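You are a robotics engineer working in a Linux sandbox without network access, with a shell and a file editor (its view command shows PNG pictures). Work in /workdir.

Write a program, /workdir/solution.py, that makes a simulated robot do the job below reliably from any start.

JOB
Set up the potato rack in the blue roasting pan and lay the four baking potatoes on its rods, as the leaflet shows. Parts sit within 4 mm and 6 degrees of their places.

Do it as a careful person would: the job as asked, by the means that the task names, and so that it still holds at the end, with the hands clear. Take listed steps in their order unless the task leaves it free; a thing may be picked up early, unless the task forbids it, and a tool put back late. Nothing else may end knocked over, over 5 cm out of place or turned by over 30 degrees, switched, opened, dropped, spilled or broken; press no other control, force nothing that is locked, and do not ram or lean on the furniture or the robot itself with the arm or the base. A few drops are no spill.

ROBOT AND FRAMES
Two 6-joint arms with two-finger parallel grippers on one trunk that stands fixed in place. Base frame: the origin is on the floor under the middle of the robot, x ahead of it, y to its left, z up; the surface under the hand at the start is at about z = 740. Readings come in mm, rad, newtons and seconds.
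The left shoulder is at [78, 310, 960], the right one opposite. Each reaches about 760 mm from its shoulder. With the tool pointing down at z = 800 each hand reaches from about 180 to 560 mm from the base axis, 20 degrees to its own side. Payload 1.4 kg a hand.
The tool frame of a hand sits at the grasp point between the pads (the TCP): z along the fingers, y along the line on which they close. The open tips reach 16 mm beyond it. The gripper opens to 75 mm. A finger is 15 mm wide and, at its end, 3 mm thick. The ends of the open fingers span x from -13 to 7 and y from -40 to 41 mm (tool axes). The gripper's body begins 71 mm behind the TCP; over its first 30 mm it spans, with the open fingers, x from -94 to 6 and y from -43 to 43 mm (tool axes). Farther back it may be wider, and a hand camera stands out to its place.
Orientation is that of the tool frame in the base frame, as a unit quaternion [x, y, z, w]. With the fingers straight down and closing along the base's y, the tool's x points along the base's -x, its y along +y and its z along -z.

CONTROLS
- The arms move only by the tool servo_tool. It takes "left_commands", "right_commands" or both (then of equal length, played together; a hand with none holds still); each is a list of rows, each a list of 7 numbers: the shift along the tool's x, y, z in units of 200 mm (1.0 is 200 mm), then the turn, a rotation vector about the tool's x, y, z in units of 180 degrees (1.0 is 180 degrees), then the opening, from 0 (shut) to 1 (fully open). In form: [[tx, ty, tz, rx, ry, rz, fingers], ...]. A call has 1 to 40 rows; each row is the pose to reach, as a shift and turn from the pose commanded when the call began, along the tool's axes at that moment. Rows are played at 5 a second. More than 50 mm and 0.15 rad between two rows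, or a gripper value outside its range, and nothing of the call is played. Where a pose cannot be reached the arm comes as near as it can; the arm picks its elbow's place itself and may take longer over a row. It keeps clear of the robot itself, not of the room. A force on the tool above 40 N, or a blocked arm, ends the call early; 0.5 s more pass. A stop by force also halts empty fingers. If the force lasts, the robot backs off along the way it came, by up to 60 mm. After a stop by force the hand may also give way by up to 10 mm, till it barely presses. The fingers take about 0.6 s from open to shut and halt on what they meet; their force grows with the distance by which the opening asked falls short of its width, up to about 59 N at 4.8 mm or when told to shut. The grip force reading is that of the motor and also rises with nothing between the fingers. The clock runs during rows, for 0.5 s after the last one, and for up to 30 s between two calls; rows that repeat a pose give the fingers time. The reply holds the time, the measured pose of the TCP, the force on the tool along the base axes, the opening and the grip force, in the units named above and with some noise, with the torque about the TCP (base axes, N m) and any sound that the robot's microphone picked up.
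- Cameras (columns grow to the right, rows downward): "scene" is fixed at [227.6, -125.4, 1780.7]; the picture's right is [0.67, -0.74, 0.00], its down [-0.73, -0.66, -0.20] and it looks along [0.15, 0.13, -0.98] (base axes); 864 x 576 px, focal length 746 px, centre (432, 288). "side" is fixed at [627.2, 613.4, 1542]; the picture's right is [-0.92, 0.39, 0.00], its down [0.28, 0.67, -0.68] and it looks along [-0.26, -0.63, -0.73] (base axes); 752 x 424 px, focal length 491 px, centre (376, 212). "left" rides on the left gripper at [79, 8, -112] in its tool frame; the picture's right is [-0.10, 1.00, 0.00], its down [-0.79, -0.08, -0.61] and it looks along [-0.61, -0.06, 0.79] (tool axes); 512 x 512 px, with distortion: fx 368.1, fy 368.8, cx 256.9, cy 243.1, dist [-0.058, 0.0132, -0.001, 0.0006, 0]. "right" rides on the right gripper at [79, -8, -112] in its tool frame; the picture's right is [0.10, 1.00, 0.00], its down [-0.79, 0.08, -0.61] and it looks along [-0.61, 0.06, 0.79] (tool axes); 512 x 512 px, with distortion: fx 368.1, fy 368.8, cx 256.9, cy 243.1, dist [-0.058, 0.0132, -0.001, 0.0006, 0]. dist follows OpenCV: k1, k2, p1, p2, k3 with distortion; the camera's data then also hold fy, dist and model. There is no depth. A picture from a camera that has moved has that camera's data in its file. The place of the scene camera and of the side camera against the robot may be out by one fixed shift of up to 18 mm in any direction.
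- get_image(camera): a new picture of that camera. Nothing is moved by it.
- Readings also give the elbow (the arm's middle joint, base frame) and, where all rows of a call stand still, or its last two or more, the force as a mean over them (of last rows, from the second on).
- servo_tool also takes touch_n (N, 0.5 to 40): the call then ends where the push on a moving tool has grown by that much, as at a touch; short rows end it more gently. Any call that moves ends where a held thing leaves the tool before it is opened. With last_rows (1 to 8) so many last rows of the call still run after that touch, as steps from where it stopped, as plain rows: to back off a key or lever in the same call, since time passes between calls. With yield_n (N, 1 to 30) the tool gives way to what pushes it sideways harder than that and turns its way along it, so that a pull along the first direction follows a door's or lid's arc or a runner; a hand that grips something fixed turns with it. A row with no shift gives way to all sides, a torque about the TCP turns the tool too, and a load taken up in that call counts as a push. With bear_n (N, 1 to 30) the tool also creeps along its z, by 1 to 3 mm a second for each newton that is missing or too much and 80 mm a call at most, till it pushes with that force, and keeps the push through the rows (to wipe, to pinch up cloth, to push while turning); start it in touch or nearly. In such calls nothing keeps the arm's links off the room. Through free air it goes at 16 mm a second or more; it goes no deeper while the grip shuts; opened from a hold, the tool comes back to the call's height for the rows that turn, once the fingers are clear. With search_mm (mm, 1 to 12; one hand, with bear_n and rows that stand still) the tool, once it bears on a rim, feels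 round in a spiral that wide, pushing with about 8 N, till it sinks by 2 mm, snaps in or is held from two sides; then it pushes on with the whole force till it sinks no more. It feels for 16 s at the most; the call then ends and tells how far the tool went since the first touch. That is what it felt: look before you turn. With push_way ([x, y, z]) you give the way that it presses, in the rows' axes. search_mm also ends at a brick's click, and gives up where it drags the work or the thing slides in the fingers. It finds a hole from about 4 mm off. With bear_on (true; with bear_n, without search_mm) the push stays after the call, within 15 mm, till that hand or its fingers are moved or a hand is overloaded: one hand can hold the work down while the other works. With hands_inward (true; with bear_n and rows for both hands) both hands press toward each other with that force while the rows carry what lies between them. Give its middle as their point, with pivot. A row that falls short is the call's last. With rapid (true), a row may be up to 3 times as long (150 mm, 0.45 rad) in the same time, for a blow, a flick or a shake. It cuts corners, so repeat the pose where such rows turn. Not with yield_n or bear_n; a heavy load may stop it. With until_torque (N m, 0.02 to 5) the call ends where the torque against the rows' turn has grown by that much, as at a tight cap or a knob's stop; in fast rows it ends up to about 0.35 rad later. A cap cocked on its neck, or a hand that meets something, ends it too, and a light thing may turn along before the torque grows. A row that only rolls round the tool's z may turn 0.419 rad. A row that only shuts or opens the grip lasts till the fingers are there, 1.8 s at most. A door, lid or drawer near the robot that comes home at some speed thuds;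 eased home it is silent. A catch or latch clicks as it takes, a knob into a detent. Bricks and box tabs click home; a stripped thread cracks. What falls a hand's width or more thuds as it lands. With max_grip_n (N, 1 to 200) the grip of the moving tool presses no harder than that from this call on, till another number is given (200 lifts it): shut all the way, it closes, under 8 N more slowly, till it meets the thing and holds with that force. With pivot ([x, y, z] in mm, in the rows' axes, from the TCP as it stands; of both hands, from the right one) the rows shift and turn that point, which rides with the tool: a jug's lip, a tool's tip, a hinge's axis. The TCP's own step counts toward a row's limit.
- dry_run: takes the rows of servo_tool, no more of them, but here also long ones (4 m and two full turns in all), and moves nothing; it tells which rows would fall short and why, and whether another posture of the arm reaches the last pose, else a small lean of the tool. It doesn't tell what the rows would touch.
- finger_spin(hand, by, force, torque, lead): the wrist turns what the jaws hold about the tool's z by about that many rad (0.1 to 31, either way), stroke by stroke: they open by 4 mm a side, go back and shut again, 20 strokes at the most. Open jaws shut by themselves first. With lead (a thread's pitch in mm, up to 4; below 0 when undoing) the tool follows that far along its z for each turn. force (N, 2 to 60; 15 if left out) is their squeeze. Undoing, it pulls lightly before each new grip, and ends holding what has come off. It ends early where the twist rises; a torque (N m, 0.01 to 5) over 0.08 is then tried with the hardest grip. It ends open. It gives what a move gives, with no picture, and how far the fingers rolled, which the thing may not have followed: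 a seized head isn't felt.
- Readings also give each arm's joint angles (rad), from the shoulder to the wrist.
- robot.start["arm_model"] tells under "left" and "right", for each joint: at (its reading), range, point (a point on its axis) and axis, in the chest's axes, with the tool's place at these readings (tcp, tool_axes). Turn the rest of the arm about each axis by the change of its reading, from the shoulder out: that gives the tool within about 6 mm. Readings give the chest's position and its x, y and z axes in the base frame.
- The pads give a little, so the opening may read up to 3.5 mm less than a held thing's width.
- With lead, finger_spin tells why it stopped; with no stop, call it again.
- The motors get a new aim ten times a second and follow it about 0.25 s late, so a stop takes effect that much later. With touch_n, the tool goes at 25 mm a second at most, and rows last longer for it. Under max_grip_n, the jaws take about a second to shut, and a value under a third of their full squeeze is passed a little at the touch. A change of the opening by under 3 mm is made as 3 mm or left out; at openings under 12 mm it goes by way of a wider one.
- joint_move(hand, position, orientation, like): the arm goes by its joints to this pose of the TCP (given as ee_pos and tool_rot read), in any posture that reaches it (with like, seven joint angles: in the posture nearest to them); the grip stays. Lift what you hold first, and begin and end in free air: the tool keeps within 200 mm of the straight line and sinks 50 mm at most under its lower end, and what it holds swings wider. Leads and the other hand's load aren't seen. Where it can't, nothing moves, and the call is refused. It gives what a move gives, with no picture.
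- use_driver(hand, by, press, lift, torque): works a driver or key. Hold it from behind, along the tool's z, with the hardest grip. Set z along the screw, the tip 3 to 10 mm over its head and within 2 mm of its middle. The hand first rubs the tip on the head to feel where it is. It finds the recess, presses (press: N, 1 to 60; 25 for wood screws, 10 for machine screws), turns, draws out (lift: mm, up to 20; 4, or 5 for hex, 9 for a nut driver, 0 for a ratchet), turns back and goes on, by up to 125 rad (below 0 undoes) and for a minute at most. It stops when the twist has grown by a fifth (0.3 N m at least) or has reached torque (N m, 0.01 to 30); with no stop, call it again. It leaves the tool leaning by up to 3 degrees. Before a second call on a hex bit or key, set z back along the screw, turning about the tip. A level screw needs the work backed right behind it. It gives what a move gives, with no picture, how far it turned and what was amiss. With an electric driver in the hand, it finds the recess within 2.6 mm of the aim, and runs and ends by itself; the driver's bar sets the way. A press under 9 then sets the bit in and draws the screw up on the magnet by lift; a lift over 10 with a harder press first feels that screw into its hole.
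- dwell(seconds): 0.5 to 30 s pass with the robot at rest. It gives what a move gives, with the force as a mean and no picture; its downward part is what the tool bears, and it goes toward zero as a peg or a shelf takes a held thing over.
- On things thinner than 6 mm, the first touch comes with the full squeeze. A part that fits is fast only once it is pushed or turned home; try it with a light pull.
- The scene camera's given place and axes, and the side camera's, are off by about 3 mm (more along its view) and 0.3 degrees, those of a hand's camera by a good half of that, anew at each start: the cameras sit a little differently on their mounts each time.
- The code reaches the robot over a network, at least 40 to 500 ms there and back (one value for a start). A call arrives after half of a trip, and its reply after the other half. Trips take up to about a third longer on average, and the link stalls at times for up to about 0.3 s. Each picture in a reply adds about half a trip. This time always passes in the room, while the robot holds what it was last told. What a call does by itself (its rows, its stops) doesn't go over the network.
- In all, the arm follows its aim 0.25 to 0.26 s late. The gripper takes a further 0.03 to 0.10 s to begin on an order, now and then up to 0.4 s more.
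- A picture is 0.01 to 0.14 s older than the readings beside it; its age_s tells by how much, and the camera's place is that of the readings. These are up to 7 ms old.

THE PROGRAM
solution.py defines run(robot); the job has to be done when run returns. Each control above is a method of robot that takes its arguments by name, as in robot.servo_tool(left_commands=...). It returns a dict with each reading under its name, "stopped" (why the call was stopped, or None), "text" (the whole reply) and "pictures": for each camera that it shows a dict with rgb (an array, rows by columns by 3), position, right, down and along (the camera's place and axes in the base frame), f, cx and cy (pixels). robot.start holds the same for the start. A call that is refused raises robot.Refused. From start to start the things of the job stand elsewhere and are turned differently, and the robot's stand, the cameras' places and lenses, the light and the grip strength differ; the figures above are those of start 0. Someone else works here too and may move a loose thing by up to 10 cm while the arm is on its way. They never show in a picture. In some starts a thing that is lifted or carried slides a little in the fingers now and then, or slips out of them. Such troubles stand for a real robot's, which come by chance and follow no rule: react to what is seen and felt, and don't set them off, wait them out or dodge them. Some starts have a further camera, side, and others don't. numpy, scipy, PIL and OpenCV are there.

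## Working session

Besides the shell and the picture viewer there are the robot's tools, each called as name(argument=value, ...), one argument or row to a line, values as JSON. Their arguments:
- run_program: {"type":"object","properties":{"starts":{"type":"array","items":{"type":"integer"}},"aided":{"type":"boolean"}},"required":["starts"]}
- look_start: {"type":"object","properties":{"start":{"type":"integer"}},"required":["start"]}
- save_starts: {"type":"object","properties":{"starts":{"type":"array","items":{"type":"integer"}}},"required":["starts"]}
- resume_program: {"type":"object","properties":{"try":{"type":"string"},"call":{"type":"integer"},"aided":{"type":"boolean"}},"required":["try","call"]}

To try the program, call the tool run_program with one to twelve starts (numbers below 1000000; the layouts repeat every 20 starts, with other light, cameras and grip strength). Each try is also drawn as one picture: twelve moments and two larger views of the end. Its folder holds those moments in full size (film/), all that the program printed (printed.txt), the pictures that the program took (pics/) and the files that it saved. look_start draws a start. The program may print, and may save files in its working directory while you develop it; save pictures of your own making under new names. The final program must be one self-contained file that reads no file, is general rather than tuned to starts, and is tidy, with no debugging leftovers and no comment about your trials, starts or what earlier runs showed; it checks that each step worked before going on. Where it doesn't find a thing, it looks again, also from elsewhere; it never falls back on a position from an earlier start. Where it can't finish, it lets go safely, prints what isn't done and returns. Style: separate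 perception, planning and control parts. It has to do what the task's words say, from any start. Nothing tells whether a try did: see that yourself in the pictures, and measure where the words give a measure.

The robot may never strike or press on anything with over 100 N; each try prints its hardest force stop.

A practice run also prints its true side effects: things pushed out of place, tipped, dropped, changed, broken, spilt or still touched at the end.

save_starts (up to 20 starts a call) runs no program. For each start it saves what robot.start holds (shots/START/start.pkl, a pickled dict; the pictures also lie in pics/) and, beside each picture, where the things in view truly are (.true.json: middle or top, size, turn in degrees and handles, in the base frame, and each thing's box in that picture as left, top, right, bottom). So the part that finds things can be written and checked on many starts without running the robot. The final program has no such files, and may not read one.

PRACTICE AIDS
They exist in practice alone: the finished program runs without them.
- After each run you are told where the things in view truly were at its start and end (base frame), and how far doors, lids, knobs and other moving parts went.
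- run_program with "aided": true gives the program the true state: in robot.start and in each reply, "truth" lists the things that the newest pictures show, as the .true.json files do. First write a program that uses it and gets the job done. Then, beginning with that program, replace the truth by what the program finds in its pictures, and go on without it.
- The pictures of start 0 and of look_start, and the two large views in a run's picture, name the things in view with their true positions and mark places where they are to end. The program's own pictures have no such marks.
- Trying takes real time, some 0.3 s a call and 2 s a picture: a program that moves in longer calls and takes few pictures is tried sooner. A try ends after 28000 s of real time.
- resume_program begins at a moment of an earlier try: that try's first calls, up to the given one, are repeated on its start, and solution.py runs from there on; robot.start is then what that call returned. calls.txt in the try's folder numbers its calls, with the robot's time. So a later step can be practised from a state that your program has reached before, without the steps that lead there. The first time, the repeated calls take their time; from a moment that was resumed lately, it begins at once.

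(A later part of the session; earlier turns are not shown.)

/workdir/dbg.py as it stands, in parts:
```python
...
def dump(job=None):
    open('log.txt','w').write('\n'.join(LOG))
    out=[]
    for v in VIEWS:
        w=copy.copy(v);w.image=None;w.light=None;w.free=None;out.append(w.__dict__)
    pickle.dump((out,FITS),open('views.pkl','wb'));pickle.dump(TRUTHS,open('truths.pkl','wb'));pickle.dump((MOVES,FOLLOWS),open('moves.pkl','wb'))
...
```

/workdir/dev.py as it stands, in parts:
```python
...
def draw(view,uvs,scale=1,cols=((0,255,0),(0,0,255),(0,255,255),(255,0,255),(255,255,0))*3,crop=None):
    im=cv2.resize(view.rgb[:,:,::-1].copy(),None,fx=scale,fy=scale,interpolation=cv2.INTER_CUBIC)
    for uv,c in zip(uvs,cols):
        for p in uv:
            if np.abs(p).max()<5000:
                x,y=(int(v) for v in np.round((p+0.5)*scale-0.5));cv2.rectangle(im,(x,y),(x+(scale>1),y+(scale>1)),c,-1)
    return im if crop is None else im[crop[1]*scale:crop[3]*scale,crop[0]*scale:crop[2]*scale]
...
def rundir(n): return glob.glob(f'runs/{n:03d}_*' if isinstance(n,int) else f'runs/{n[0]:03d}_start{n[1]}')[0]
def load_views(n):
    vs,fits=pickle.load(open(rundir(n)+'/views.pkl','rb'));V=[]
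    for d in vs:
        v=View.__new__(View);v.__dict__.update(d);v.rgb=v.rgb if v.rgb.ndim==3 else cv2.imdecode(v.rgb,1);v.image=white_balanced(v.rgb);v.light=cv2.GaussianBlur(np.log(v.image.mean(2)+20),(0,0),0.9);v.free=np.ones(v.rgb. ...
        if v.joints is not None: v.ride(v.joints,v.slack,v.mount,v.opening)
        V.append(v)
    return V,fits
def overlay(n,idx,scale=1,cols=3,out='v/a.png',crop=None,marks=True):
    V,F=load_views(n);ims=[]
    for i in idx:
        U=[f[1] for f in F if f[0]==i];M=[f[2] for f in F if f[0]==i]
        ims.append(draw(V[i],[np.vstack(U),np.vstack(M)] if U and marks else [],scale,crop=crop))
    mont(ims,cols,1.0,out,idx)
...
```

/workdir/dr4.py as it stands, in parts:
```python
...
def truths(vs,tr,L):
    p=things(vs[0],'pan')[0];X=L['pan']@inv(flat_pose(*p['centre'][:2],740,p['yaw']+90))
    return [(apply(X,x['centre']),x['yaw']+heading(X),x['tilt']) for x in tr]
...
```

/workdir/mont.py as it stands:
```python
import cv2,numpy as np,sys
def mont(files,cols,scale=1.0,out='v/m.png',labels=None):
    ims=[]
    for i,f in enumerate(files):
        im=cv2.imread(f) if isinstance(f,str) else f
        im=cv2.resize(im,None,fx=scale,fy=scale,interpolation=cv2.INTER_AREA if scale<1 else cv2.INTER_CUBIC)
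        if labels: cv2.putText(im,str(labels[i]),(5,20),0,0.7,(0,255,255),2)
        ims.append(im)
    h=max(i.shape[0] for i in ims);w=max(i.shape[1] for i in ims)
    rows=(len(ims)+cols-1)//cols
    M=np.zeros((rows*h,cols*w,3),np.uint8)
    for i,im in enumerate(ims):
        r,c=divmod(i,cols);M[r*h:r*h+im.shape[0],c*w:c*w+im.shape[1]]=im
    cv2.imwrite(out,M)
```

```bash
cd /workdir && python3 -c "
from dev import *
overlay((29,9),[8,9,10,15,16,22],scale=1,cols=3,out='v/a.png',marks=True)
M,F=pickle.load(open(rundir((29,9))+'/moves.pkl','rb'))
for n,kw,r in M:
    if 26<n<48: print(n,[k for k in kw],len(list(kw.values())[0]),r['right_ee_pos'],r['right_gripper_width'],r['right_contact_force'],r['stopped'])
T=pickle.load(open(rundir((29,9))+'/truths.pkl','rb'))
for n,t in T[:24]:
    t=t['things'] if isinstance(t,dict) else t
    print(n,[(x['centre'],x['yaw'],x['tilt']) for x in t if 'notched' in x['name']])
"; grep -v "^   fit" runs/029_start9/log.txt | tail -n +61 | grep -v "plate in hand\|sunk" | cut -c1-200 | tail -20
```

```text
27 ['right_commands', 'max_grip_n'] 2 [430.5, -51.1, 784.3] 4.5 [-1.1, -0.2, -0.5] None
28 ['right_commands'] 6 [430.3, -52.7, 832.7] 4.0 [0.6, 0.4, -2.9] None
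32 ['right_commands'] 6 [428.5, -54.6, 881.2] 4.0 [0.3, -0.1, -3.3] None
33 ['right_commands'] 17 [291.0, -443.1, 958.4] 4.0 [0.6, 0.0, -0.2] None
35 ['right_commands'] 18 [544.6, -73.8, 840.1] 4.0 [-0.5, -1.8, -0.2] None
37 ['right_commands'] 10 [543.5, -48.5, 844.2] 4.0 [2.3, 1.6, -1.2] None
39 ['right_commands'] 2 [547.0, -55.2, 843.7] 4.0 [0.5, 1.1, -1.9] None
40 ['right_commands'] 2 [546.8, -55.4, 843.5] 4.0 [-0.9, -0.4, -2.2] None
41 ['right_commands'] 2 [547.0, -56.2, 843.5] 4.0 [0.1, -0.2, 0.2] None
42 ['right_commands'] 2 [546.9, -55.7, 843.9] 4.0 [-0.2, -0.3, -1.4] None
43 ['right_commands'] 2 [546.9, -55.7, 843.9] 4.0 [-0.3, -1.3, -1.2] None
44 ['right_commands'] 2 [547.2, -56.3, 843.9] 4.0 [-0.4, 0.3, -0.9] None
46 ['right_commands'] 2 [547.7, -57.1, 843.9] 4.0 [0.5, -0.1, 0.0] None
47 ['right_commands'] 2 [546.6, -56.8, 844.3] 4.0 [0.1, 0.9, -2.0] None
1 [([395.0, -10.0, 772.0], -102.0, 0), ([442.0, -20.0, 772.0], -102.0, 0)]
2 [([395.0, -10.0, 772.0], -102.0, 0), ([442.0, -20.0, 772.0], -102.0, 0)]
3 [([395.0, -10.0, 772.0], -102.0, 0), ([442.0, -20.0, 772.0], -102.0, 0)]
4 [([395.0, -10.0, 772.0], -102.0, 0), ([442.0, -20.0, 772.0], -102.0, 0)]
5 [([395.0, -10.0, 772.0], -102.0, 0), ([442.0, -20.0, 772.0], -102.0, 0)]
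6 [([395.0, -10.0, 772.0], -102.0, 0), ([442.0, -20.0, 772.0], -102.0, 0)]
7 [([395.0, -10.0, 772.0], -102.0, 0), ([442.0, -20.0, 772.0], -102.0, 0)]
8 [([395.0, -10.0, 772.0], -102.0, 0), ([442.0, -20.0, 772.0], -102.0, 0)]
9 [([395.0, -10.0, 772.0], -102.0, 0), ([442.0, -20.0, 772.0], -102.0, 0)]
10 [([395.0, -10.0, 772.0], -102.0, 0), ([442.0, -20.0, 772.0], -102.0, 0)]
11 [([395.0, -10.0, 772.0], -102.0, 0), ([442.0, -20.0, 772.0], -102.0, 0)]
12 [([395.0, -10.0, 772.0], -102.0, 0), ([442.0, -20.0, 772.0], -102.0, 0)]
13 [([395.0, -10.0, 772.0], -102.0, 0), ([442.0, -20.0, 772.0], -102.0, 0)]
14 [([395.0, -10.0, 772.0], -102.0, 0), ([442.0, -20.0, 772.0], -102.0, 0)]
15 [([395.0, -10.0, 772.0], -102.0, 0), ([442.0, -20.0, 772.0], -102.0, 0)]
16 [([395.0, -10.0, 772.0], -102.0, 0), ([442.0, -20.0, 772.0], -102.0, 0)]
17 [([395.0, -10.0, 772.0], -102.0, 0), ([442.0, -20.0, 772.0], -102.0, 0)]
18 [([395.0, -10.0, 772.0], -102.0, 0), ([442.0, -20.0, 772.0], -102.0, 0)]
19 [([395.0, -10.0, 772.0], -102.0, 0), ([442.0, -20.0, 772.0], -102.0, 0)]
20 [([395.0, -10.0, 772.0], -102.0, 0), ([442.0, -20.0, 772.0], -102.0, 0)]
21 [([395.0, -10.0, 772.0], -102.0, 0), ([442.0, -20.0, 772.0], -102.0, 0)]
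22 [([395.0, -10.0, 772.0], -102.0, 0), ([442.0, -20.0, 772.0], -102.0, 0)]
23 [([395.0, -10.0, 772.0], -102.0, 0), ([442.0, -20.0, 772.0], -102.0, 0)]
24 [([395.0, -10.0, 772.0], -102.0, 0), ([442.0, -20.0, 772.0], -102.0, 0)]
aligned 4 [ 1.46  2.16 63.21  0.74 -5.7  -0.14] ('TRUE', [-2.0, -110.0, 69.0], -2, 5)
aligned 5 [ 2.    1.42 61.51 -0.48 -3.96 -0.05] ('TRUE', [-2.0, -111.0, 67.0], -2, 3)
aligned 0 [ 2.26  2.72 63.96  0.57 -5.27  1.01] ('TRUE', [-2.0, -110.0, 69.0], -1, 5)
aligned 2 [ 3.23  0.51 63.36  0.95 -5.79 -0.83] ('TRUE', [-1.0, -112.0, 69.0], -3, 5)
TROUBLE the right plate the plate doesn't go into its slots 61
aligned 0 [ 2.24  2.7  63.86  0.4  -4.84  0.21] ('TRUE', [-2.0, -110.0, 69.0], -2, 4)
aligned 1 [ 2.56  1.49 64.43  0.61 -5.2  -0.21] ('TRUE', [-2.0, -111.0, 70.0], -2, 5)
aligned 0 [ 2.11  2.28 65.17  0.71 -5.66  0.42] ('TRUE', [-2.0, -110.0, 70.0], -1, 5)
TROUBLE the right plate the plate isn't where the fingers took it 70
aligned 5 [ 4.96  1.81 64.59  0.44 -5.56 -0.17] ('TRUE', [-1.0, -111.0, 85.0], -3, 23)
aligned 0 [ 2.39  1.24 61.44  0.4  -5.2   0.02] ('TRUE', [-4.0, -111.0, 82.0], -3, 23)
aligned 0 [ 3.06  2.76 64.4   0.7  -5.7   0.46] ('TRUE', [-3.0, -110.0, 84.0], -2, 23)
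aligned 1 [ 4.06  0.82 65.65  1.11 -5.7  -0.7 ] ('TRUE', [-2.0, -112.0, 86.0], -4, 23)
aligned 0 [ 2.53  3.19 64.38  0.7  -5.53 -0.08] ('TRUE', [-4.0, -109.0, 84.0], -3, 23)
aligned 1 [ 3.04  1.31 66.1   0.35 -5.69 -0.11] ('TRUE', [-4.0, -111.0, 86.0], -3, 23)
aligned 1 [ 1.97  3.48 64.92  0.82 -5.77  1.11] ('TRUE', [-4.0, -109.0, 85.0], -2, 23)
aligned 5 [ 4.21  0.45 65.41  0.68 -5.64 -1.18] ('TRUE', [-3.0, -112.0, 86.0], -4, 23)
TROUBLE the right plate the plate doesn't go into its slots 92
TROUBLE the right plate no free way for the right arm 92
left to do 4
```

View /workdir/v/a.png

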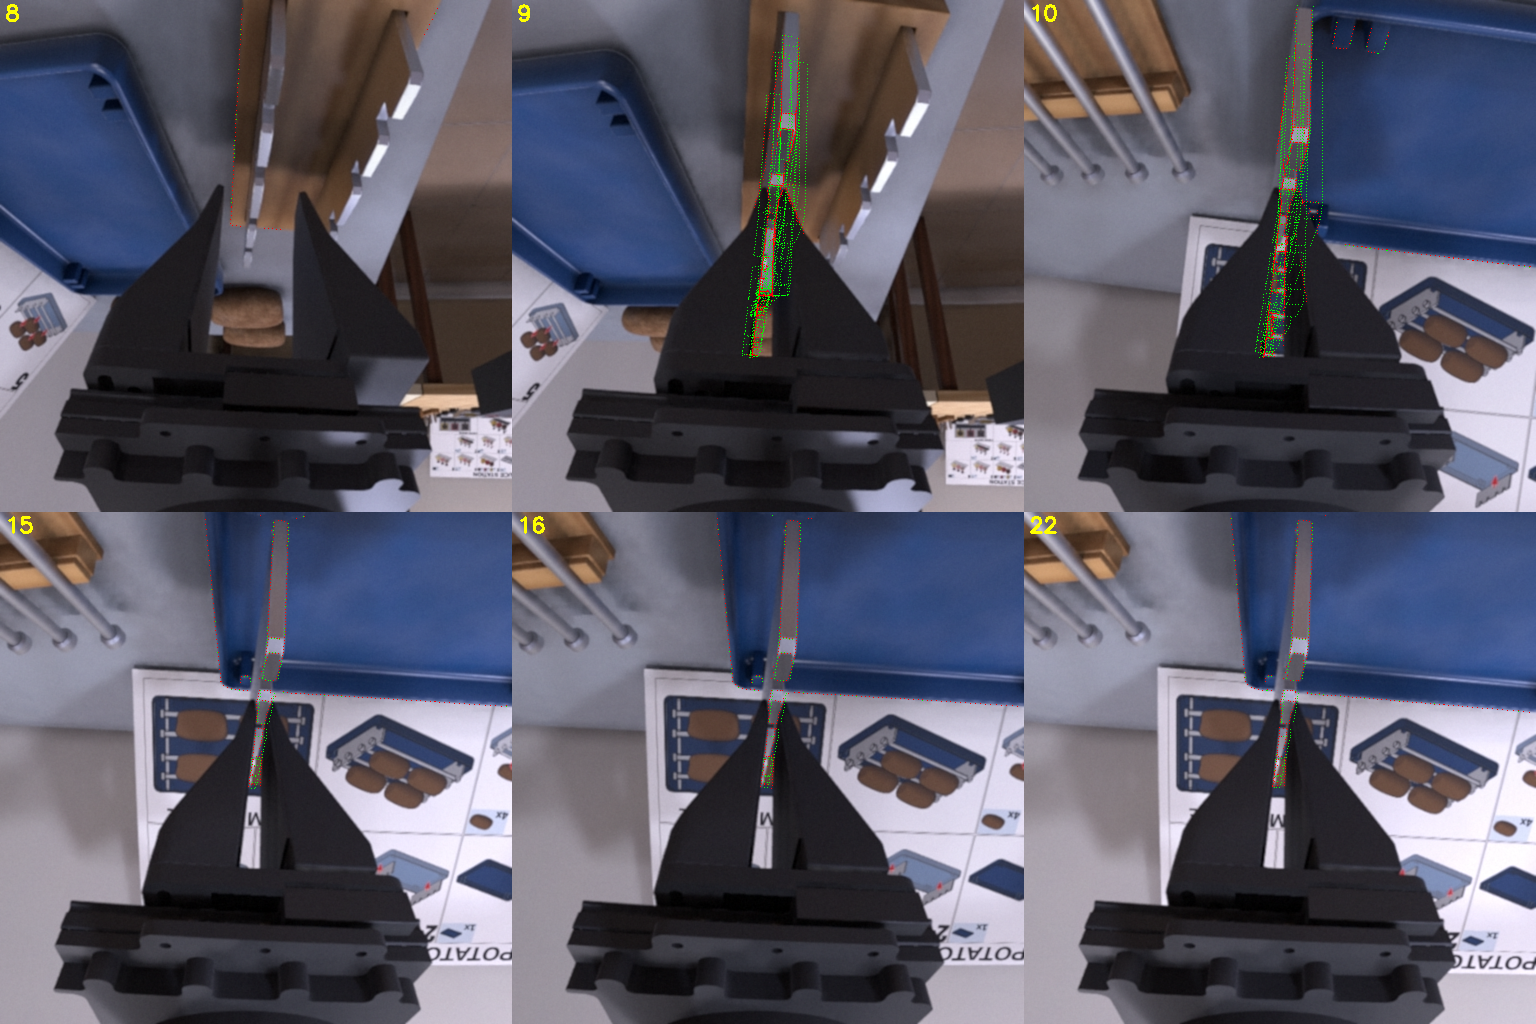

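```bash
cd /workdir && grep -l "left the tool\|has left it" runs/*/log.txt runs/*/printed.txt 2>/dev/null | cut -d/ -f2 | sort -u | tr '\n' ' '; echo; ls runs | cut -d_ -f1 | sort | uniq -c | awk '{printf "%s:%s ",$2,$1}'; echo; grep -v "^   fit" runs/029_start1/log.txt | cut -c1-170 | grep -v "in hand\|sunk" | head -30; grep -n "HOLDER\|REST\|PAN_BOXES" src/25_things.py
```

```text
016_start0 016_start11 027_start54 029_start1 029_start8 
010:1 011:6 012:2 013:2 014:4 015:3 016:2 017:2 018:4 019:4 020:6 021:6 022:8 023:12 024:2 025:2 026:12 027:10 028:12 029:5 
chi [0.54 0.86 0.64 1.26 1.19 1.06 1.83 1.44 1.89 1.38] pan [584.28  -3.32 740.03   0.     0.    -0.77] [([585.0, 0.0, 754.0], -90.0, 0)]
  !! 28 stopped in row 6 (right hand): the held thing left the tool; the commanded pose is now the measured one []
TROUBLE the right plate the move ended early: stopped in row 6 (right hand): the held thing left the tool; the commanded pose is now the measured one 9
likely [(0.46, [440.0, 30.0, 765.0]), (0.46, [443.0, 30.0, 754.0]), (0.36, [456.0, 32.0, 744.0])] [438.33  32.01 739.  ]
loose fits [(585, 0.76), (584, 0.76), (584, 0.76), (584, 0.76)]
found loose 9 [-121.57   35.45   23.18   55.18   66.9    83.18] ('TRUE', [-122.0, 35.0, 25.0], -79, 77)
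grip plan right None
grip plan left [-68.    -9.4   29.42  70.     0.     0.  ]
TROUBLE the right plate the fingers missed the plate 12
likely [(0.33, [469.0, 36.0, 739.0]), (0.22, [474.0, 37.0, 739.0]), (0.2, [458.0, 30.0, 776.0])] [437.05  27.54 757.8 ]
loose fits [(605, 0.85), (603, 0.85), (603, 0.85), (603, 0.85)]
found loose 12 [-116.57   37.64   24.11   -3.16   -4.08  106.79] ('TRUE', [-117.0, 38.0, 26.0], -73, 4)
grip plan right [-38.   0.  36.   0. -34.   0.]
TROUBLE the right plate the plate isn't where the fingers took it 16
aligned 1 [ 2.17  1.5  63.48  1.21 -4.87  0.12] ('TRUE', [-2.0, -109.0, 68.0], 0, 5)
seated [ 2.3   0.69 -0.95 -0.03 -0.55  0.11] [-2.8, -2.1, -1.0]
left [-0.68  0.67 -0.68  0.22  0.19  0.06] ('TRUE', [-1.0, -110.0, 30.0], 0, 0)
INJECT drop left -17 6.1
TROUBLE the left plate injected 22
likely [(0.53, [360.0, 24.0, 776.0]), (0.52, [364.0, 25.0, 765.0]), (0.38, [357.0, 23.0, 754.0])] [399.1   27.43 740.25]
loose fits [(543, 0.69), (542, 0.69), (541, 0.69), (541, 0.69)]
found loose 22 [-246.02   18.42   -2.01  -55.45  -83.19   85.71] ('TRUE', [-245.0, 19.0, 2.0], -68, 90)
grip plan left None
grip plan right None
TROUBLE the left plate no plate is to be found that the fingers can get at 25
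likely [(0.57, [360.0, 25.0, 776.0]), (0.52, [364.0, 25.0, 765.0]), (0.39, [359.0, 23.0, 754.0])] [361.62  26.14 736.91]
loose fits [(574, 0.74), (574, 0.74), (574, 0.74), (574, 0.74)]
found loose 25 [-245.83   17.71   -3.05  -54.89  -82.27   86.61] ('TRUE', [-245.0, 19.0, 2.0], -68, 90)
grip plan left None
grip plan right None
430:HOLDER_SLOTS = (-24, 24)
431:REST_PLACES = (-49.5, -16.5, 16.5, 49.5)
440:PAN_BOXES = [((-85, -135, 0), (85, 135, PAN_FLOOR))] + [
446:HOLDER = (Wooden(((-38, -88, 0), (38, 88, 18))).covered(((x - 5, -83, 18), (x + 5, 83, 61)) for x in HOLDER_SLOTS),)
447:REST = (Wooden(((-74.8, -65.5, 0), (74.8, 65.5, 7)), *(((x - 5.3, -63.6, 7), (x + 5.3, 63.6, 22)) for x in (-65, 65)))
448:        .covered(((-125, y - 6.5, 17), (125, y + 6.5, 27)) for y in REST_PLACES),)
```

```bash
cd /workdir && cat src/30_calib.py | sed -n 50,99p; cat src/35_scene.py
```

```text
    def new_mark(self, T, doubt):
        """Adds a mark believed at T, give or take so many mm, and returns its handle."""
        start = [T[0, 3], T[1, 3], heading(T) * DEG]
        sigma = [doubt, doubt, doubt / 200]
        self.prior, self.values = np.r_[self.prior, start], np.r_[self.values, start]
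        self.sigma = np.r_[self.sigma, sigma]
        self.covariance = block_diag(self.covariance, np.diag(np.square(sigma)))
        return len(self.values) - 3

    def mark(self, k):
        return flat_pose(*self.values[k:k + 2], self.table, self.values[k + 2] / DEG)

    def _model(self, view, k):
        """How the mark's place in the camera changes with the unknowns, and the noise in it."""
        at, arm = self.mark(k), 18 * HANDS.index(view.name)
        joints = self.chains[view.name].jacobian(view.joints + self.offsets(view.name), at)
        J = np.zeros((6, len(self.values)))
        J[:, arm:arm + 6], J[:, arm + 12:arm + 18] = -joints, joints * view.slack
        J[:, arm + 6:arm + 12] = -adjoint(inv(self.camera(view)) @ at)
        J[:3, k:k + 2], J[5, k + 2], J[2, self.TABLE] = at[:2, :3].T, 1, 1
        loose = spread(0.4, 0.4, 0.4, 0.08, 0.08, 0.08) * np.interp(view.joints[2], [28 * DEG, 58 * DEG], [6, 1])
        return J, joints @ joints.T * self.SCATTER ** 2 + np.diag(loose ** 2)

    def doubt(self, view, k):
        """The covariance of where a mark will be found by a view."""
        J, noise = self._model(view, k)
        return J @ self.covariance @ J.T + noise

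    def add(self, view, k, fit):
        self.sightings.append((view.bare(), k, inv(view.pose) @ fit.measured, inv(fit.information + 1e-9 * np.eye(6))))
        self.solve()

    def solve(self):
        """Updates the unknowns, and returns how badly each sighting agrees with them."""
        for _ in range(3):
            information = np.diag(self.sigma ** -2.0)
            pull, misses = (self.prior - self.values) / self.sigma ** 2, []
            for view, k, seen, covariance in self.sightings:
                J, noise = self._model(view, k)
                miss = to_twist(inv(self.mark(k)) @ self.camera(view) @ seen)
                weight = inv(covariance + noise)
                misses.append(np.sqrt(abs(miss @ weight @ miss)))
                weight = weight * min(1.0, 3.5 / misses[-1])
                information, pull = information + J.T @ weight @ J, pull + J.T @ weight @ miss
            self.covariance = inv(information)
            self.values = self.values + self.covariance @ pull
        return np.array(misses)


class Landmark:
    """A thing that stands flat on the table, followed from picture to picture."""

    def __init__(self, name, outline, shapes, calibration, T):
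        self.name, self.outline, self.shapes, self.calibration = name, outline, shapes, calibration
        self.mark = calibration.new_mark(T, 12.0)

    @property
    def pose(self):
        return self.calibration.mark(self.mark)

    @property
    def vague(self):
        """Whether it is known only from afar."""
        return np.trace(self.calibration.covariance[self.mark:self.mark + 2, self.mark:self.mark + 2]) > 100

    def touched(self, doubt=1.5):
        """Allows for the thing having been nudged."""
        self.mark = self.calibration.new_mark(self.pose, doubt)

    def moved_to(self, T):
        self.mark = self.calibration.new_mark(T, 8.0)

    def sight(self, view, covers=()):
        """Fits the thing in a view near where it was, and lets the calibration learn from that.

        Returns its pose as this view has it, or None if it isn't there.
        """
        view.pose = self.calibration.camera(view)
        doubt = self.calibration.doubt(view, self.mark)
        shapes = [shape.covered(covers) for shape in self.shapes]
        starts, least = [self.pose @ shift(x, 0, z) for x, z in ((0, 0), (4, -4), (-4, 4), (4, 4), (-4, -4))], (35, 0.55)
        if np.sqrt(doubt[0, 0] + doubt[1, 1]) > 8:
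            offsets = np.random.default_rng(0).multivariate_normal(np.zeros(6), doubt / 3, 6)
            starts = [self.pose, self._search(view, 60, 9)] + [self.pose @ from_twist(offset) for offset in offsets]
            starts = [fit_shape([self.outline.covered(covers)], [view], self.pose, doubt, (30, 24, 16, 10, 6), T).pose
                      for T in starts]
            least = (55, 0.7)
        fit = max((fit_shape(shapes, [view], self.pose, 2 * doubt, (10, 6, 4, 3, 2), T) for T in starts),
                  key=lambda fit: fit.count)
        miss = to_twist(inv(self.pose) @ fit.pose)
        if not fit.good(*least) or miss @ np.linalg.solve(doubt, miss) > 40:
            return None
        self.calibration.add(view, self.mark, fit)
        return self.calibration.camera(view) @ inv(view.pose) @ fit.pose

    def find_again(self, view, covers=()):
        """Looks for the thing in a wider area, in case it has been moved."""
        view.pose = self.calibration.camera(view)
        start, doubt = self._search(view, 130, 45), spread(10, 10, 2, 0.4, 0.4, 5)
        T = fit_shape([self.outline.covered(covers)], [view], start, doubt, (24, 16, 10, 6)).pose
        fit = fit_shape([shape.covered(covers) for shape in self.shapes], [view], start, doubt, (10, 6, 4, 3, 2), T)
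        if not fit.good(60, 0.7):
            return None
        self.mark = self.calibration.new_mark(fit.pose, 4.0)
        return self.sight(view, covers)

    def _search(self, view, distance, turn):
        T = self.pose
        top = TopView(view, T[:2, 3] - distance - 160, T[:2, 3] + distance + 160, T[2, 3] + 16)
        return top.search(self.outline, T[2, 3], heading(T) + np.arange(-turn, turn + 1, 3),
                          allowed=lambda places: norm(places[..., :2] - T[:2, 3], axis=-1) < distance)[0][1]


def level(T):
    return flat_pose(*T[:3, 3], heading(T))


def survey(view, known=None):
    """The rough places of the things in a picture from above, added to those known; None for what isn't seen."""
    found = dict(known or {"pan": None, "rest": None, "holder": None, "potatoes": []})
    top = TopView(view, (200, -640), (800, 580), TABLE_Z + 18)
    kinds = {"pan": PAN, "rest": REST, "holder": HOLDER}

    def on(name, places, margin):
        if found[name] is None:
            return np.zeros(places.shape[:2], bool)
        return (np.abs(apply(inv(found[name]), places)[..., :2]) < kinds[name][0].vertices.max(0)[:2] + margin).all(-1)

    def free(places):
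        return ~np.any([on(name, places, 15) for name in kinds], 0)

    for name, shapes in kinds.items():
        if found[name] is None:
            score, T = top.search(shapes[0], TABLE_Z, range(-90, 90, 3), allowed=free)[0]
            if score > (0.4 if name == "pan" else 0.56):
                T = fit_shape(shapes, [view], T, spread(4, 4, 0.1, 0.01, 0.01, 2), (5, 4, 3)).pose
                found[name] = facing(level(T), (1, 0, 0))
    high = TopView(view, (200, -640), (800, 580), TABLE_Z + POTATO_SEAT)
    spots = (top.search(POTATO, TABLE_Z + POTATO_HEIGHT, range(-90, 90, 10), 4, allowed=free)
             + high.search(POTATO, high.z, range(-90, 90, 10), 4, allowed=lambda places: on("pan", places, 5)))
    for score, T in sorted(spots, key=lambda spot: -spot[0]):
        if score > 0.65 and all(norm(T[:2, 3] - other[:2, 3]) > 45 for other in found["potatoes"]):
            found["potatoes"] = (found["potatoes"] + [T])[:4]
    return found
```

```bash
cd /workdir && python3 - <<'E'
import pickle,re
for d in ['016_start0','016_start11','027_start54','029_start1']:
    L=[l for l in open(f'runs/{d}/log.txt') if 'left the tool' in l and '!!' in l]
    n=int(L[0].split()[1]);print(d,L[0][:70].strip())
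    try: T=pickle.load(open(f'runs/{d}/truths.pkl','rb'))
    except Exception as e: print(e);continue
    for k,t in T:
        if k in (1,n-1,n,n+1,n+2,n+4,n+6) :
            t=t['things'] if isinstance(t,dict) else t
            print('  ',k,[(x['centre'],x['yaw'],x['tilt']) for x in t if 'notched' in x['name']])
    t=T[-1][1];t=t['things'] if isinstance(t,dict) else t
    print('  end',[(x['centre'],x['yaw'],x['tilt']) for x in t if 'notched' in x['name'] or 'pan' in x['name']])
M,F=pickle.load(open('runs/029_start8/moves.pkl','rb'))
for n,kw,r in M:
    if 88<n<116 and 'right_commands' in kw: print(n,len(kw['right_commands']),r['right_ee_pos'],r['right_gripper_width'],r['right_contact_force'],r['stopped'])
E
```

```text
016_start0 !! 219 stopped in row 3 (right hand): the held thing left the tool;
   1 [([350.0, -19.0, 772.0], -103.0, 0), ([396.0, -30.0, 772.0], -103.0, 0)]
   218 [([537.0, 53.0, 770.0], -1.0, 1), ([533.0, -167.0, 770.0], 179.0, 1)]
   219 [([537.0, 53.0, 770.0], -1.0, 0), ([533.0, -167.0, 770.0], 179.0, 0)]
  end [([535.0, -57.0, 754.0], -91.0, 0), ([537.0, 53.0, 770.0], -1.0, 0), ([533.0, -167.0, 770.0], 179.0, 0)]
016_start11 !! 56 stopped in row 6 (left hand): the held thing left the tool; th
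   1 [([393.0, 1.0, 772.0], -92.0, 0), ([441.0, -1.0, 772.0], -92.0, 0)]
   55 [([393.0, 1.0, 772.0], -92.0, 1), ([579.0, -163.0, 770.0], -175.0, 0)]
   56 [([392.0, 13.0, 778.0], -92.0, 5), ([579.0, -163.0, 770.0], -175.0, 0)]
  end [([570.0, -53.0, 754.0], -85.0, 0), ([392.0, 13.0, 778.0], -92.0, 5), ([579.0, -163.0, 770.0], -175.0, 0)]
027_start54 !! 29 stopped in row 6 (right hand): the held thing left the tool; t
   1 [([400.0, -26.0, 772.0], -77.0, 0), ([447.0, -15.0, 772.0], -77.0, 0)]
   28 [([400.0, -26.0, 772.0], -77.0, 0), ([447.0, -15.0, 772.0], -77.0, 0)]
   29 [([400.0, -26.0, 772.0], -77.0, 0), ([469.0, -16.0, 766.0], -77.0, 75)]
   30 [([400.0, -26.0, 772.0], -77.0, 0), ([469.0, -16.0, 766.0], -78.0, 82)]
   31 [([400.0, -26.0, 772.0], -77.0, 0), ([469.0, -16.0, 766.0], -78.0, 82)]
   33 [([400.0, -26.0, 772.0], -77.0, 0), ([469.0, -16.0, 766.0], -78.0, 82)]
   35 [([400.0, -26.0, 772.0], -77.0, 0), ([469.0, -16.0, 766.0], -78.0, 82)]
  end [([585.0, -50.0, 754.0], -90.0, 0), ([400.0, -26.0, 772.0], -77.0, 0), ([469.0, -16.0, 766.0], -78.0, 82)]
029_start1 !! 28 stopped in row 6 (right hand): the held thing left the tool; t
   1 [([394.0, 27.0, 772.0], -80.0, 0), ([441.0, 35.0, 772.0], -80.0, 0)]
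   27 [([393.0, 27.0, 772.0], -80.0, 0), ([440.0, 35.0, 772.0], -80.0, 0)]
   28 [([393.0, 27.0, 772.0], -80.0, 0), ([464.0, 35.0, 765.0], -79.0, 79)]
   29 [([393.0, 27.0, 772.0], -80.0, 0), ([463.0, 35.0, 765.0], -79.0, 77)]
   30 [([393.0, 27.0, 772.0], -80.0, 0), ([463.0, 35.0, 765.0], -79.0, 77)]
   32 [([393.0, 27.0, 772.0], -80.0, 0), ([463.0, 35.0, 765.0], -79.0, 77)]
   34 [([393.0, 27.0, 772.0], -80.0, 0), ([463.0, 35.0, 765.0], -79.0, 77)]
  end [([585.0, 0.0, 754.0], -90.0, 0), ([340.0, 19.0, 742.0], -68.0, 90), ([584.0, -110.0, 770.0], 180.0, 0)]
89 2 [446.5, 5.0, 788.7] 64.0 [2.2, 2.9, -0.7] None
90 4 [450.9, 6.8, 779.5] 64.0 [-2.5, 0.6, 3.8] None
91 2 [443.5, 8.3, 779.6] 0.0 [-1.9, -1.9, 0.0] None
94 6 [444.1, 7.7, 829.0] 0.0 [0.1, -0.5, -1.7] None
95 19 [287.3, -440.7, 962.1] 0.0 [2.2, -0.2, 1.1] None
106 2 [285.8, -440.7, 961.9] 63.3 [-0.6, 0.0, -0.7] None
107 17 [468.5, -8.1, 821.8] 63.3 [-3.2, -2.5, -0.6] None
108 5 [463.6, -2.5, 783.5] 63.3 [-0.6, -1.8, 0.9] None
109 4 [464.6, 1.1, 775.4] 63.3 [-2.6, -2.1, 1.5] None
110 2 [463.9, 0.4, 775.7] 55.6 [0.2, -0.1, 0.1] None
111 6 [452.5, -2.9, 798.6] 55.6 [-5.1, -4.5, -13.0] None
113 13 [435.0, -32.4, 955.5] 0.0 [1.3, 2.0, 0.2] None
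```

```bash
cd /workdir && grep -n "" runs/029_start1/log.txt | sed -n '/grip plan right \[-38/,/plate in hand 17/p' | cut -c1-150 | tail -24;  grep -n "" runs/029_start9/log.txt | grep "fit \[9\]\|fit \[10\]" | cut -c1-150 | head -22; sed -n 95,143p src/25_things.py
```

```text
243:grip plan right [-38.   0.  36.   0. -34.   0.]
244:   fit [15] PlateEdgeOn 105 0.49 [ 0.07  0.22 -0.12  0.36 -0.55  0.15]
245:   fit [15] PlateEdgeOn 90 0.41 [-0.25 -1.05  0.2   0.1   0.28  0.29]
246:   fit [15] PlateEdgeOn 85 0.39 [-0.32  1.65  0.11 -0.62  0.03  1.1 ]
247:   fit [15] PlateEdgeOn 60 0.28 [-0.35 -1.5  -0.23  0.31  0.31 -0.42]
248:   fit [15] PlateEdgeOn 29 0.13 [ 0.02  0.27  0.18 -0.07 -0.07  0.19]
249:   fit [15] PlateEdgeOn 105 0.49 [ 0.07  0.22 -0.12  0.36 -0.55  0.15]
250:   fit [15] PlateEdgeOn 90 0.41 [-0.25 -1.05  0.2   0.1   0.28  0.29]
251:   fit [15] PlateEdgeOn 107 0.45 [-0.54  1.49  0.74  0.5  -0.59  0.9 ]
252:   fit [15] PlateEdgeOn 60 0.28 [-0.35 -1.5  -0.23  0.31  0.31 -0.42]
253:   fit [15] PlateEdgeOn 104 0.49 [-1.06  1.49  0.25  0.16 -0.2   0.41]
254:TROUBLE the right plate the plate isn't where the fingers took it 16
255:   fit [-1] PanRim 113 0.9 [-3.23 -0.86  0.01  0.    0.   -0.75]
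256:   fit [-1] Wooden 56 0.85 [ 2.68 -2.99 -0.    0.    0.    0.98]
257:   fit [-1] Wooden 45 0.98 [ 4.36  1.22 -0.   -0.    0.    0.65]
258:   fit [16] PlateEdgeOn 176 0.82 [ 0.05  0.67  0.03  0.13 -0.05  0.04]
259:plate in hand 16 176 0.82 [ 5.22  0.57 -2.    0.13 -0.45  0.04]
260:   fit [16] PanRim 113 0.93 [ 1.01 -0.68  1.17  0.   -0.02 -0.38]
261:   fit [16] PanRim 113 0.93 [ 1.02 -0.68  1.17  0.   -0.02 -0.38]
262:   fit [16] PanRim 113 0.93 [ 1.02 -0.68  1.17  0.   -0.02 -0.38]
263:   fit [16] PanRim 113 0.93 [ 1.01 -0.68  1.17  0.   -0.02 -0.38]
264:   fit [16] PanRim 113 0.93 [ 1.01 -0.68  1.17  0.   -0.02 -0.38]
265:   fit [17] PlateEdgeOn 189 0.88 [-0.06  0.08 -0.07  0.07  0.02  0.08]
266:plate in hand 17 189 0.88 [-0.05 -0.01 -0.05  0.07  0.02  0.08]
102:   fit [9] PlateEdgeOn 122 0.5 [-0.23  1.41  0.02  0.7   0.07  0.52]
103:   fit [9] PlateEdgeOn 69 0.3 [ 1.24 -0.54  0.22 -0.79 -0.5   0.59]
104:   fit [9] PlateEdgeOn 59 0.25 [ 0.04  1.26 -0.13 -0.15  0.03  0.77]
105:   fit [9] PlateEdgeOn 27 0.12 [-0.06 -0.41 -0.12  0.16 -0.62 -0.32]
106:   fit [9] PlateEdgeOn 63 0.29 [ 0.48 -0.54 -0.17  0.4   0.01 -0.15]
107:   fit [9] PlateEdgeOn 65 0.35 [ 0.19 -0.22  1.05  0.46 -0.72  0.18]
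108:   fit [9] PlateEdgeOn 69 0.35 [ 0.9  -0.09 -0.58 -0.5   0.15  0.35]
109:   fit [9] PlateEdgeOn 53 0.23 [ 0.31  0.99 -0.05 -0.12 -0.29  0.52]
110:   fit [9] PlateEdgeOn 67 0.37 [ 0.23 -0.54 -0.48 -0.25  0.17  0.4 ]
111:   fit [9] PlateEdgeOn 63 0.29 [ 0.48 -0.54 -0.17  0.4   0.01 -0.15]
116:   fit [10] PlateEdgeOn 92 0.41 [ 0.37  0.63 -0.05 -0.31 -0.12  1.07]
117:   fit [10] PlateEdgeOn 127 0.54 [-0.41  0.06 -0.51  1.    0.42  0.36]
118:   fit [10] PlateEdgeOn 73 0.34 [ 0.45  0.08  0.2  -0.56 -0.11  0.28]
119:   fit [10] PlateEdgeOn 42 0.17 [-0.19 -0.49  0.72  0.15  0.27 -0.45]
120:   fit [10] PlateEdgeOn 38 0.15 [ 0.05 -0.01 -0.4   0.    0.25 -0.45]
121:   fit [10] PlateEdgeOn 70 0.32 [ 1.37  0.79 -0.19 -0.03 -0.3   0.11]
122:   fit [10] PlateEdgeOn 147 0.68 [ 2.09 -0.01 -1.11 -0.3  -0.11  1.21]
124:   fit [10] PanRim 70 0.96 [ 1.82  2.53  0.38  0.08 -0.1  -0.25]
125:   fit [10] PanRim 70 0.96 [ 1.78  2.55  0.41  0.08 -0.11 -0.24]
126:   fit [10] PanRim 69 0.96 [ 1.83  2.53  0.38  0.09 -0.1  -0.26]
127:   fit [10] PanRim 70 0.96 [ 1.79  2.55  0.4   0.09 -0.11 -0.24]
128:   fit [10] PanRim 70 0.96 [ 1.79  2.54  0.4   0.08 -0.11 -0.25]
    def attitudes(self):
        """The ways in which it may be turned where it has been dropped."""
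        raise NotImplementedError

    def apart(self, A, B):
        """By how much two poses differ."""
        return norm(apply(A, self.marks) - apply(facing(B, A[:3, 0]), self.marks), axis=1).max()


class Plate(Part):
    """A notched plate. Its frame is at the middle of its foot, with x along it and z up."""

    ROLL = 15
    marks = np.array([(-80.0, 0, 0), (80, 0, 0), (-80, 0, 52), (80, 0, 52)])

    @property
    def features(self):
        return (self,)

    def attitudes(self):
        return [rot_z(yaw) @ rot_x(roll) for yaw in range(0, 180, 3) for roll in (0, 35, -35, 65, -65, 90, -90, 115, -115)]

    def __init__(self):
        outline = [(-80, 0), (-80, 49), (-77.4, 52)]
        for x in NOTCHES:
            outline += [(x - 7.2, 52), (x - 4.6, 49), (x - 4.6, 40), (x + 4.6, 40), (x + 4.6, 49), (x + 7.2, 52)]
        outline += [(77.4, 52), (80, 49), (80, 0)]
        self.corners = np.array([(x, 0, z) for x, z in outline], float)
        self.sides = np.roll(self.corners, -1, 0) - self.corners
        self.outward = unit(np.cross(self.sides, [0, 1, 0]))
        self.vertices = corners((-80, -2.5, 0), (80, 2.5, 52))
        limits = np.r_[-80, np.ravel([(x - 4.6, x + 4.6) for x in NOTCHES]), 80].reshape(-1, 2)
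        self.covers = (((-79.7, -2.3, 0.3), (79.7, 2.3, 39.8)),) + tuple(
            ((a + 0.2, -2.3, 30), (b - 0.2, 2.3, 48.8)) for a, b in limits) + tuple(
            ((a + 2.8, -2.3, 30), (b - 2.8, 2.3, 51.8)) for a, b in limits)

    def edges(self, eye, spacing):
        shown = ((eye - self.corners) * self.outward).sum(1) > 0
        half, starts, ends = np.array([0, 2.5, 0]), [], []
        for side in (1, -1):
            which = shown | (side * eye[1] > 2.5)
            starts.append(self.corners[which] + side * half)
            ends.append(starts[-1] + self.sides[which])
        which = shown | np.roll(shown, 1)
        starts.append(self.corners[which] - 0.7 * half)
        ends.append(self.corners[which] + 0.7 * half)
        return along_lines(np.vstack(starts), np.vstack(ends), eye, 0.7 * spacing)[:2]
```

```bash
cd /workdir && cat > pt1.py <<'E'
# collects first in-hand views of plates: view, initial guess, reference pose
from dev import *
import re,os,sys
out=[]
for d in sorted(glob.glob('runs/02[6-9]_start*')):
    run,start=int(d[5:8]),int(d.split('start')[1])
    L=open(d+'/log.txt').read().split('\n')
    idx=[int(l.split()[3]) for l in L if l.startswith('plate in hand')]
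    fails=[int(l.split()[-1])-1 for l in L if "plate isn't where the fingers" in l]
    firsts=[i for i in idx if i-1 not in idx and i+1 in idx][:2]+fails[:1]
    if not firsts: continue
    vs,fits=pickle.load(open(d+'/views.pkl','rb'))
    for i in sorted(set(firsts)):
        for j in (i,i+1):
            w=dict(vs[j]);w['truth']=None
            out.append((run,start,j,j==i,w))
pickle.dump(out,open('plate_views.pkl','wb'));print(len(out))
E
python3 pt1.py; sed -n 1,110p src/20_view.py | grep -n "def \|class " ; sed -n '/^class View/,/^class Shape/p' src/20_view.py
```

```text
5:def blueness(colours):
9:def white_balanced(rgb):
19:class View:
25:    def __init__(self, name, picture):
39:    def ride(self, joints, slack, mount, opening):
50:    def bare(self):
56:    def with_hand(self):
63:    def without(self, points, margin=5):
74:    def eye(self):
77:    def project(self, points):
88:    def rays(self, pixels):
93:    def on_level(self, pixels, z):
97:    def sample(self, pixels, image=None):
103:    def shows(self, pixels, margin=3):
class View:
    """One picture, with its lens and the pose that the camera is believed to have."""

    FINGER = np.array([(7, 0, 17), (7, 3, 17), (-4, 0, 17), (-4, 3, 17), (6, 27, -52), (6, 33, -71),
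                       (6, 0, -71), (-68, 0, -71), (-68, 27, -71)], float)

    def __init__(self, name, picture):
        self.name, self.rgb = name, picture["rgb"]
        self.image = white_balanced(self.rgb)
        self.light = cv2.GaussianBlur(np.log(self.image.mean(2) + 20), (0, 0), 0.9)
        self.height, self.width = self.rgb.shape[:2]
        axes = np.array([picture["right"], picture["down"], picture["along"]]).T
        self.given = pose(Rotation.from_matrix(axes).as_matrix(), picture["position"])
        self.pose = self.given
        self.focal = np.array([picture["f"], picture.get("fy", picture["f"])], float)
        self.centre = np.array([picture["cx"], picture["cy"]], float) - 0.5
        self.dist = np.array(picture.get("dist", np.zeros(5)), float)
        self.free = np.ones((self.height, self.width), bool)
        self.joints = self.slack = self.mount = None

    def ride(self, joints, slack, mount, opening):
        """Notes where a hand's camera was, and blanks out the hand's own fingers and body."""
        self.joints, self.slack, self.mount = joints, slack, mount
        hidden = np.zeros(self.free.shape, np.uint8)
        for side in (1, -1):
            finger = (self.FINGER + [0, opening / 2, 0]) * [1, side, 1]
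            pixels = self.project(apply(self.pose @ inv(mount), finger))
            cv2.fillConvexPoly(hidden, cv2.convexHull(np.round(pixels).astype(np.int32)), 1)
        hidden[int(0.69 * self.height):] = 1
        self.free = cv2.dilate(hidden, np.ones((15, 15), np.uint8)) == 0

    def bare(self):
        """The same view without its picture, for keeping."""
        other = copy.copy(self)
        other.rgb = other.image = other.light = other.free = None
        return other

    def with_hand(self):
        """The same view with the fingers not blanked out, for what lies between them."""
        other = copy.copy(self)
        other.free = self.free.copy()
        other.free[:int(0.7 * self.height)] = True
        return other

    def without(self, points, margin=5):
        """The same view with the convex hull of these points blanked out."""
        other = copy.copy(self)
        points = points[(points - self.eye) @ self.pose[:3, 2] > 10]
        if len(points) > 2:
            hull = cv2.convexHull(np.clip(self.project(points), -9999, 9999).astype(np.int32))
            hidden = cv2.fillConvexPoly(np.zeros(self.free.shape, np.uint8), hull, 1)
            other.free = self.free & (cv2.dilate(hidden, np.ones((2 * margin + 1,) * 2, np.uint8)) == 0)
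        return other

    @property
    def eye(self):
        return self.pose[:3, 3]

    def project(self, points):
        X = (np.asarray(points, float) - self.eye) @ self.pose[:3, :3]
        depth = np.maximum(X[..., 2], 1e-3)
        x, y = X[..., 0] / depth, X[..., 1] / depth
        k1, k2, p1, p2, k3 = self.dist
        r2 = np.minimum(x * x + y * y, 2.0)
        gain = 1 + r2 * (k1 + r2 * (k2 + r2 * k3))
        bent = [x * gain + 2 * p1 * x * y + p2 * (r2 + 2 * x * x),
                y * gain + p1 * (r2 + 2 * y * y) + 2 * p2 * x * y]
        return np.stack(bent, -1) * self.focal + self.centre

    def rays(self, pixels):
        K = np.array([[self.focal[0], 0, self.centre[0]], [0, self.focal[1], self.centre[1]], [0, 0, 1]])
        flat = cv2.undistortPoints(np.asarray(pixels, float).reshape(-1, 1, 2), K, self.dist).reshape(-1, 2)
        return np.c_[flat, np.ones(len(flat))] @ self.pose[:3, :3].T

    def on_level(self, pixels, z):
        rays = self.rays(pixels)
        return self.eye + rays * ((z - self.eye[2]) / rays[:, 2])[:, None]

    def sample(self, pixels, image=None):
        """Picture values at a two-dimensional array of pixel places."""
        image = self.image if image is None else image
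        return cv2.remap(image, pixels.astype(np.float32), None, cv2.INTER_LINEAR,
                         borderMode=cv2.BORDER_REPLICATE)

    def shows(self, pixels, margin=3):
        """Which pixel places lie in the picture and are not behind the camera's own hand."""
        u, v = pixels[..., 0], pixels[..., 1]
        inside = (u > margin) & (v > margin) & (u < self.width - 1 - margin) & (v < self.height - 1 - margin)
        rows = np.clip(np.round(v), 0, self.height - 1).astype(int)
        columns = np.clip(np.round(u), 0, self.width - 1).astype(int)
        return inside & self.free[rows, columns]

    def profiles(self, pixels, normals, reach, along=2):
        """Colours across edges: the offsets in pixels, and one row of colours for each edge."""
        offsets = np.arange(-reach, reach + 0.01, 0.5)
        lines = pixels[:, None] + normals[:, None] * offsets[None, :, None]
        tangents = np.c_[-normals[:, 1], normals[:, 0]][:, None]
        rows = [self.sample(lines + tangents * k) for k in range(-along, along + 1)]
        return offsets, np.mean(rows, 0)


def linear(colours):
    """Picture values made proportional to light, in which blur leaves an edge in its place."""
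    return 255 * (np.maximum(colours, 0) / 255) ** 2.2


def slope(rows, blur=1.0):
    return np.gradient(gaussian_filter1d(rows, blur, axis=1), 0.5, axis=1)


def closeness(offsets, reach):
    return np.exp(-0.5 * (offsets / reach) ** 2) * (np.abs(offsets) <= reach)


def peaks(rows, offsets):
    """Place, height and index of the highest value in each row."""
    k = np.clip(rows.argmax(1), 1, len(offsets) - 2)
    i = np.arange(len(rows))
    a, b, c = rows[i, k - 1], rows[i, k], rows[i, k + 1]
    return offsets[k] + 0.5 * np.clip(0.5 * (a - c) / np.minimum(a - 2 * b + c, -1e-6), -1, 1), b, k


def behind_box(points, eye, low, high):
    rays = points - eye + 1e-9
    a, b = (np.asarray(low) - eye) / rays, (np.asarray(high) - eye) / rays
    enter, leave = np.minimum(a, b).max(1), np.maximum(a, b).min(1)
    return (enter < leave) & (enter < 1) & (leave > 0)


class Shape:Traceback (most recent call last):
  File "/workdir/pt1.py", line 7, in <module>
    L=open(d+'/log.txt').read().split('\n')
      ~~~~^^^^^^^^^^^^^^
FileNotFoundError: [Errno 2] No such file or directory: 'runs/026_start45/log.txt'
```

```bash
cd /workdir && sed -i "s|    L=open(d+'/log.txt')|    if not os.path.exists(d+'/log.txt'): continue\n    L=open(d+'/log.txt')|" pt1.py && python3 pt1.py && python3 -c "
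from dev import *
V,F=load_views((29,1));V9,_=load_views((29,9))
mont([draw(v,[],3,crop=(190,0,330,360)) for v in (V[15],V[16],V9[9],V9[10])],4,1.0,'v/a.png',[15,16,9,10])"
```

```text
82
```

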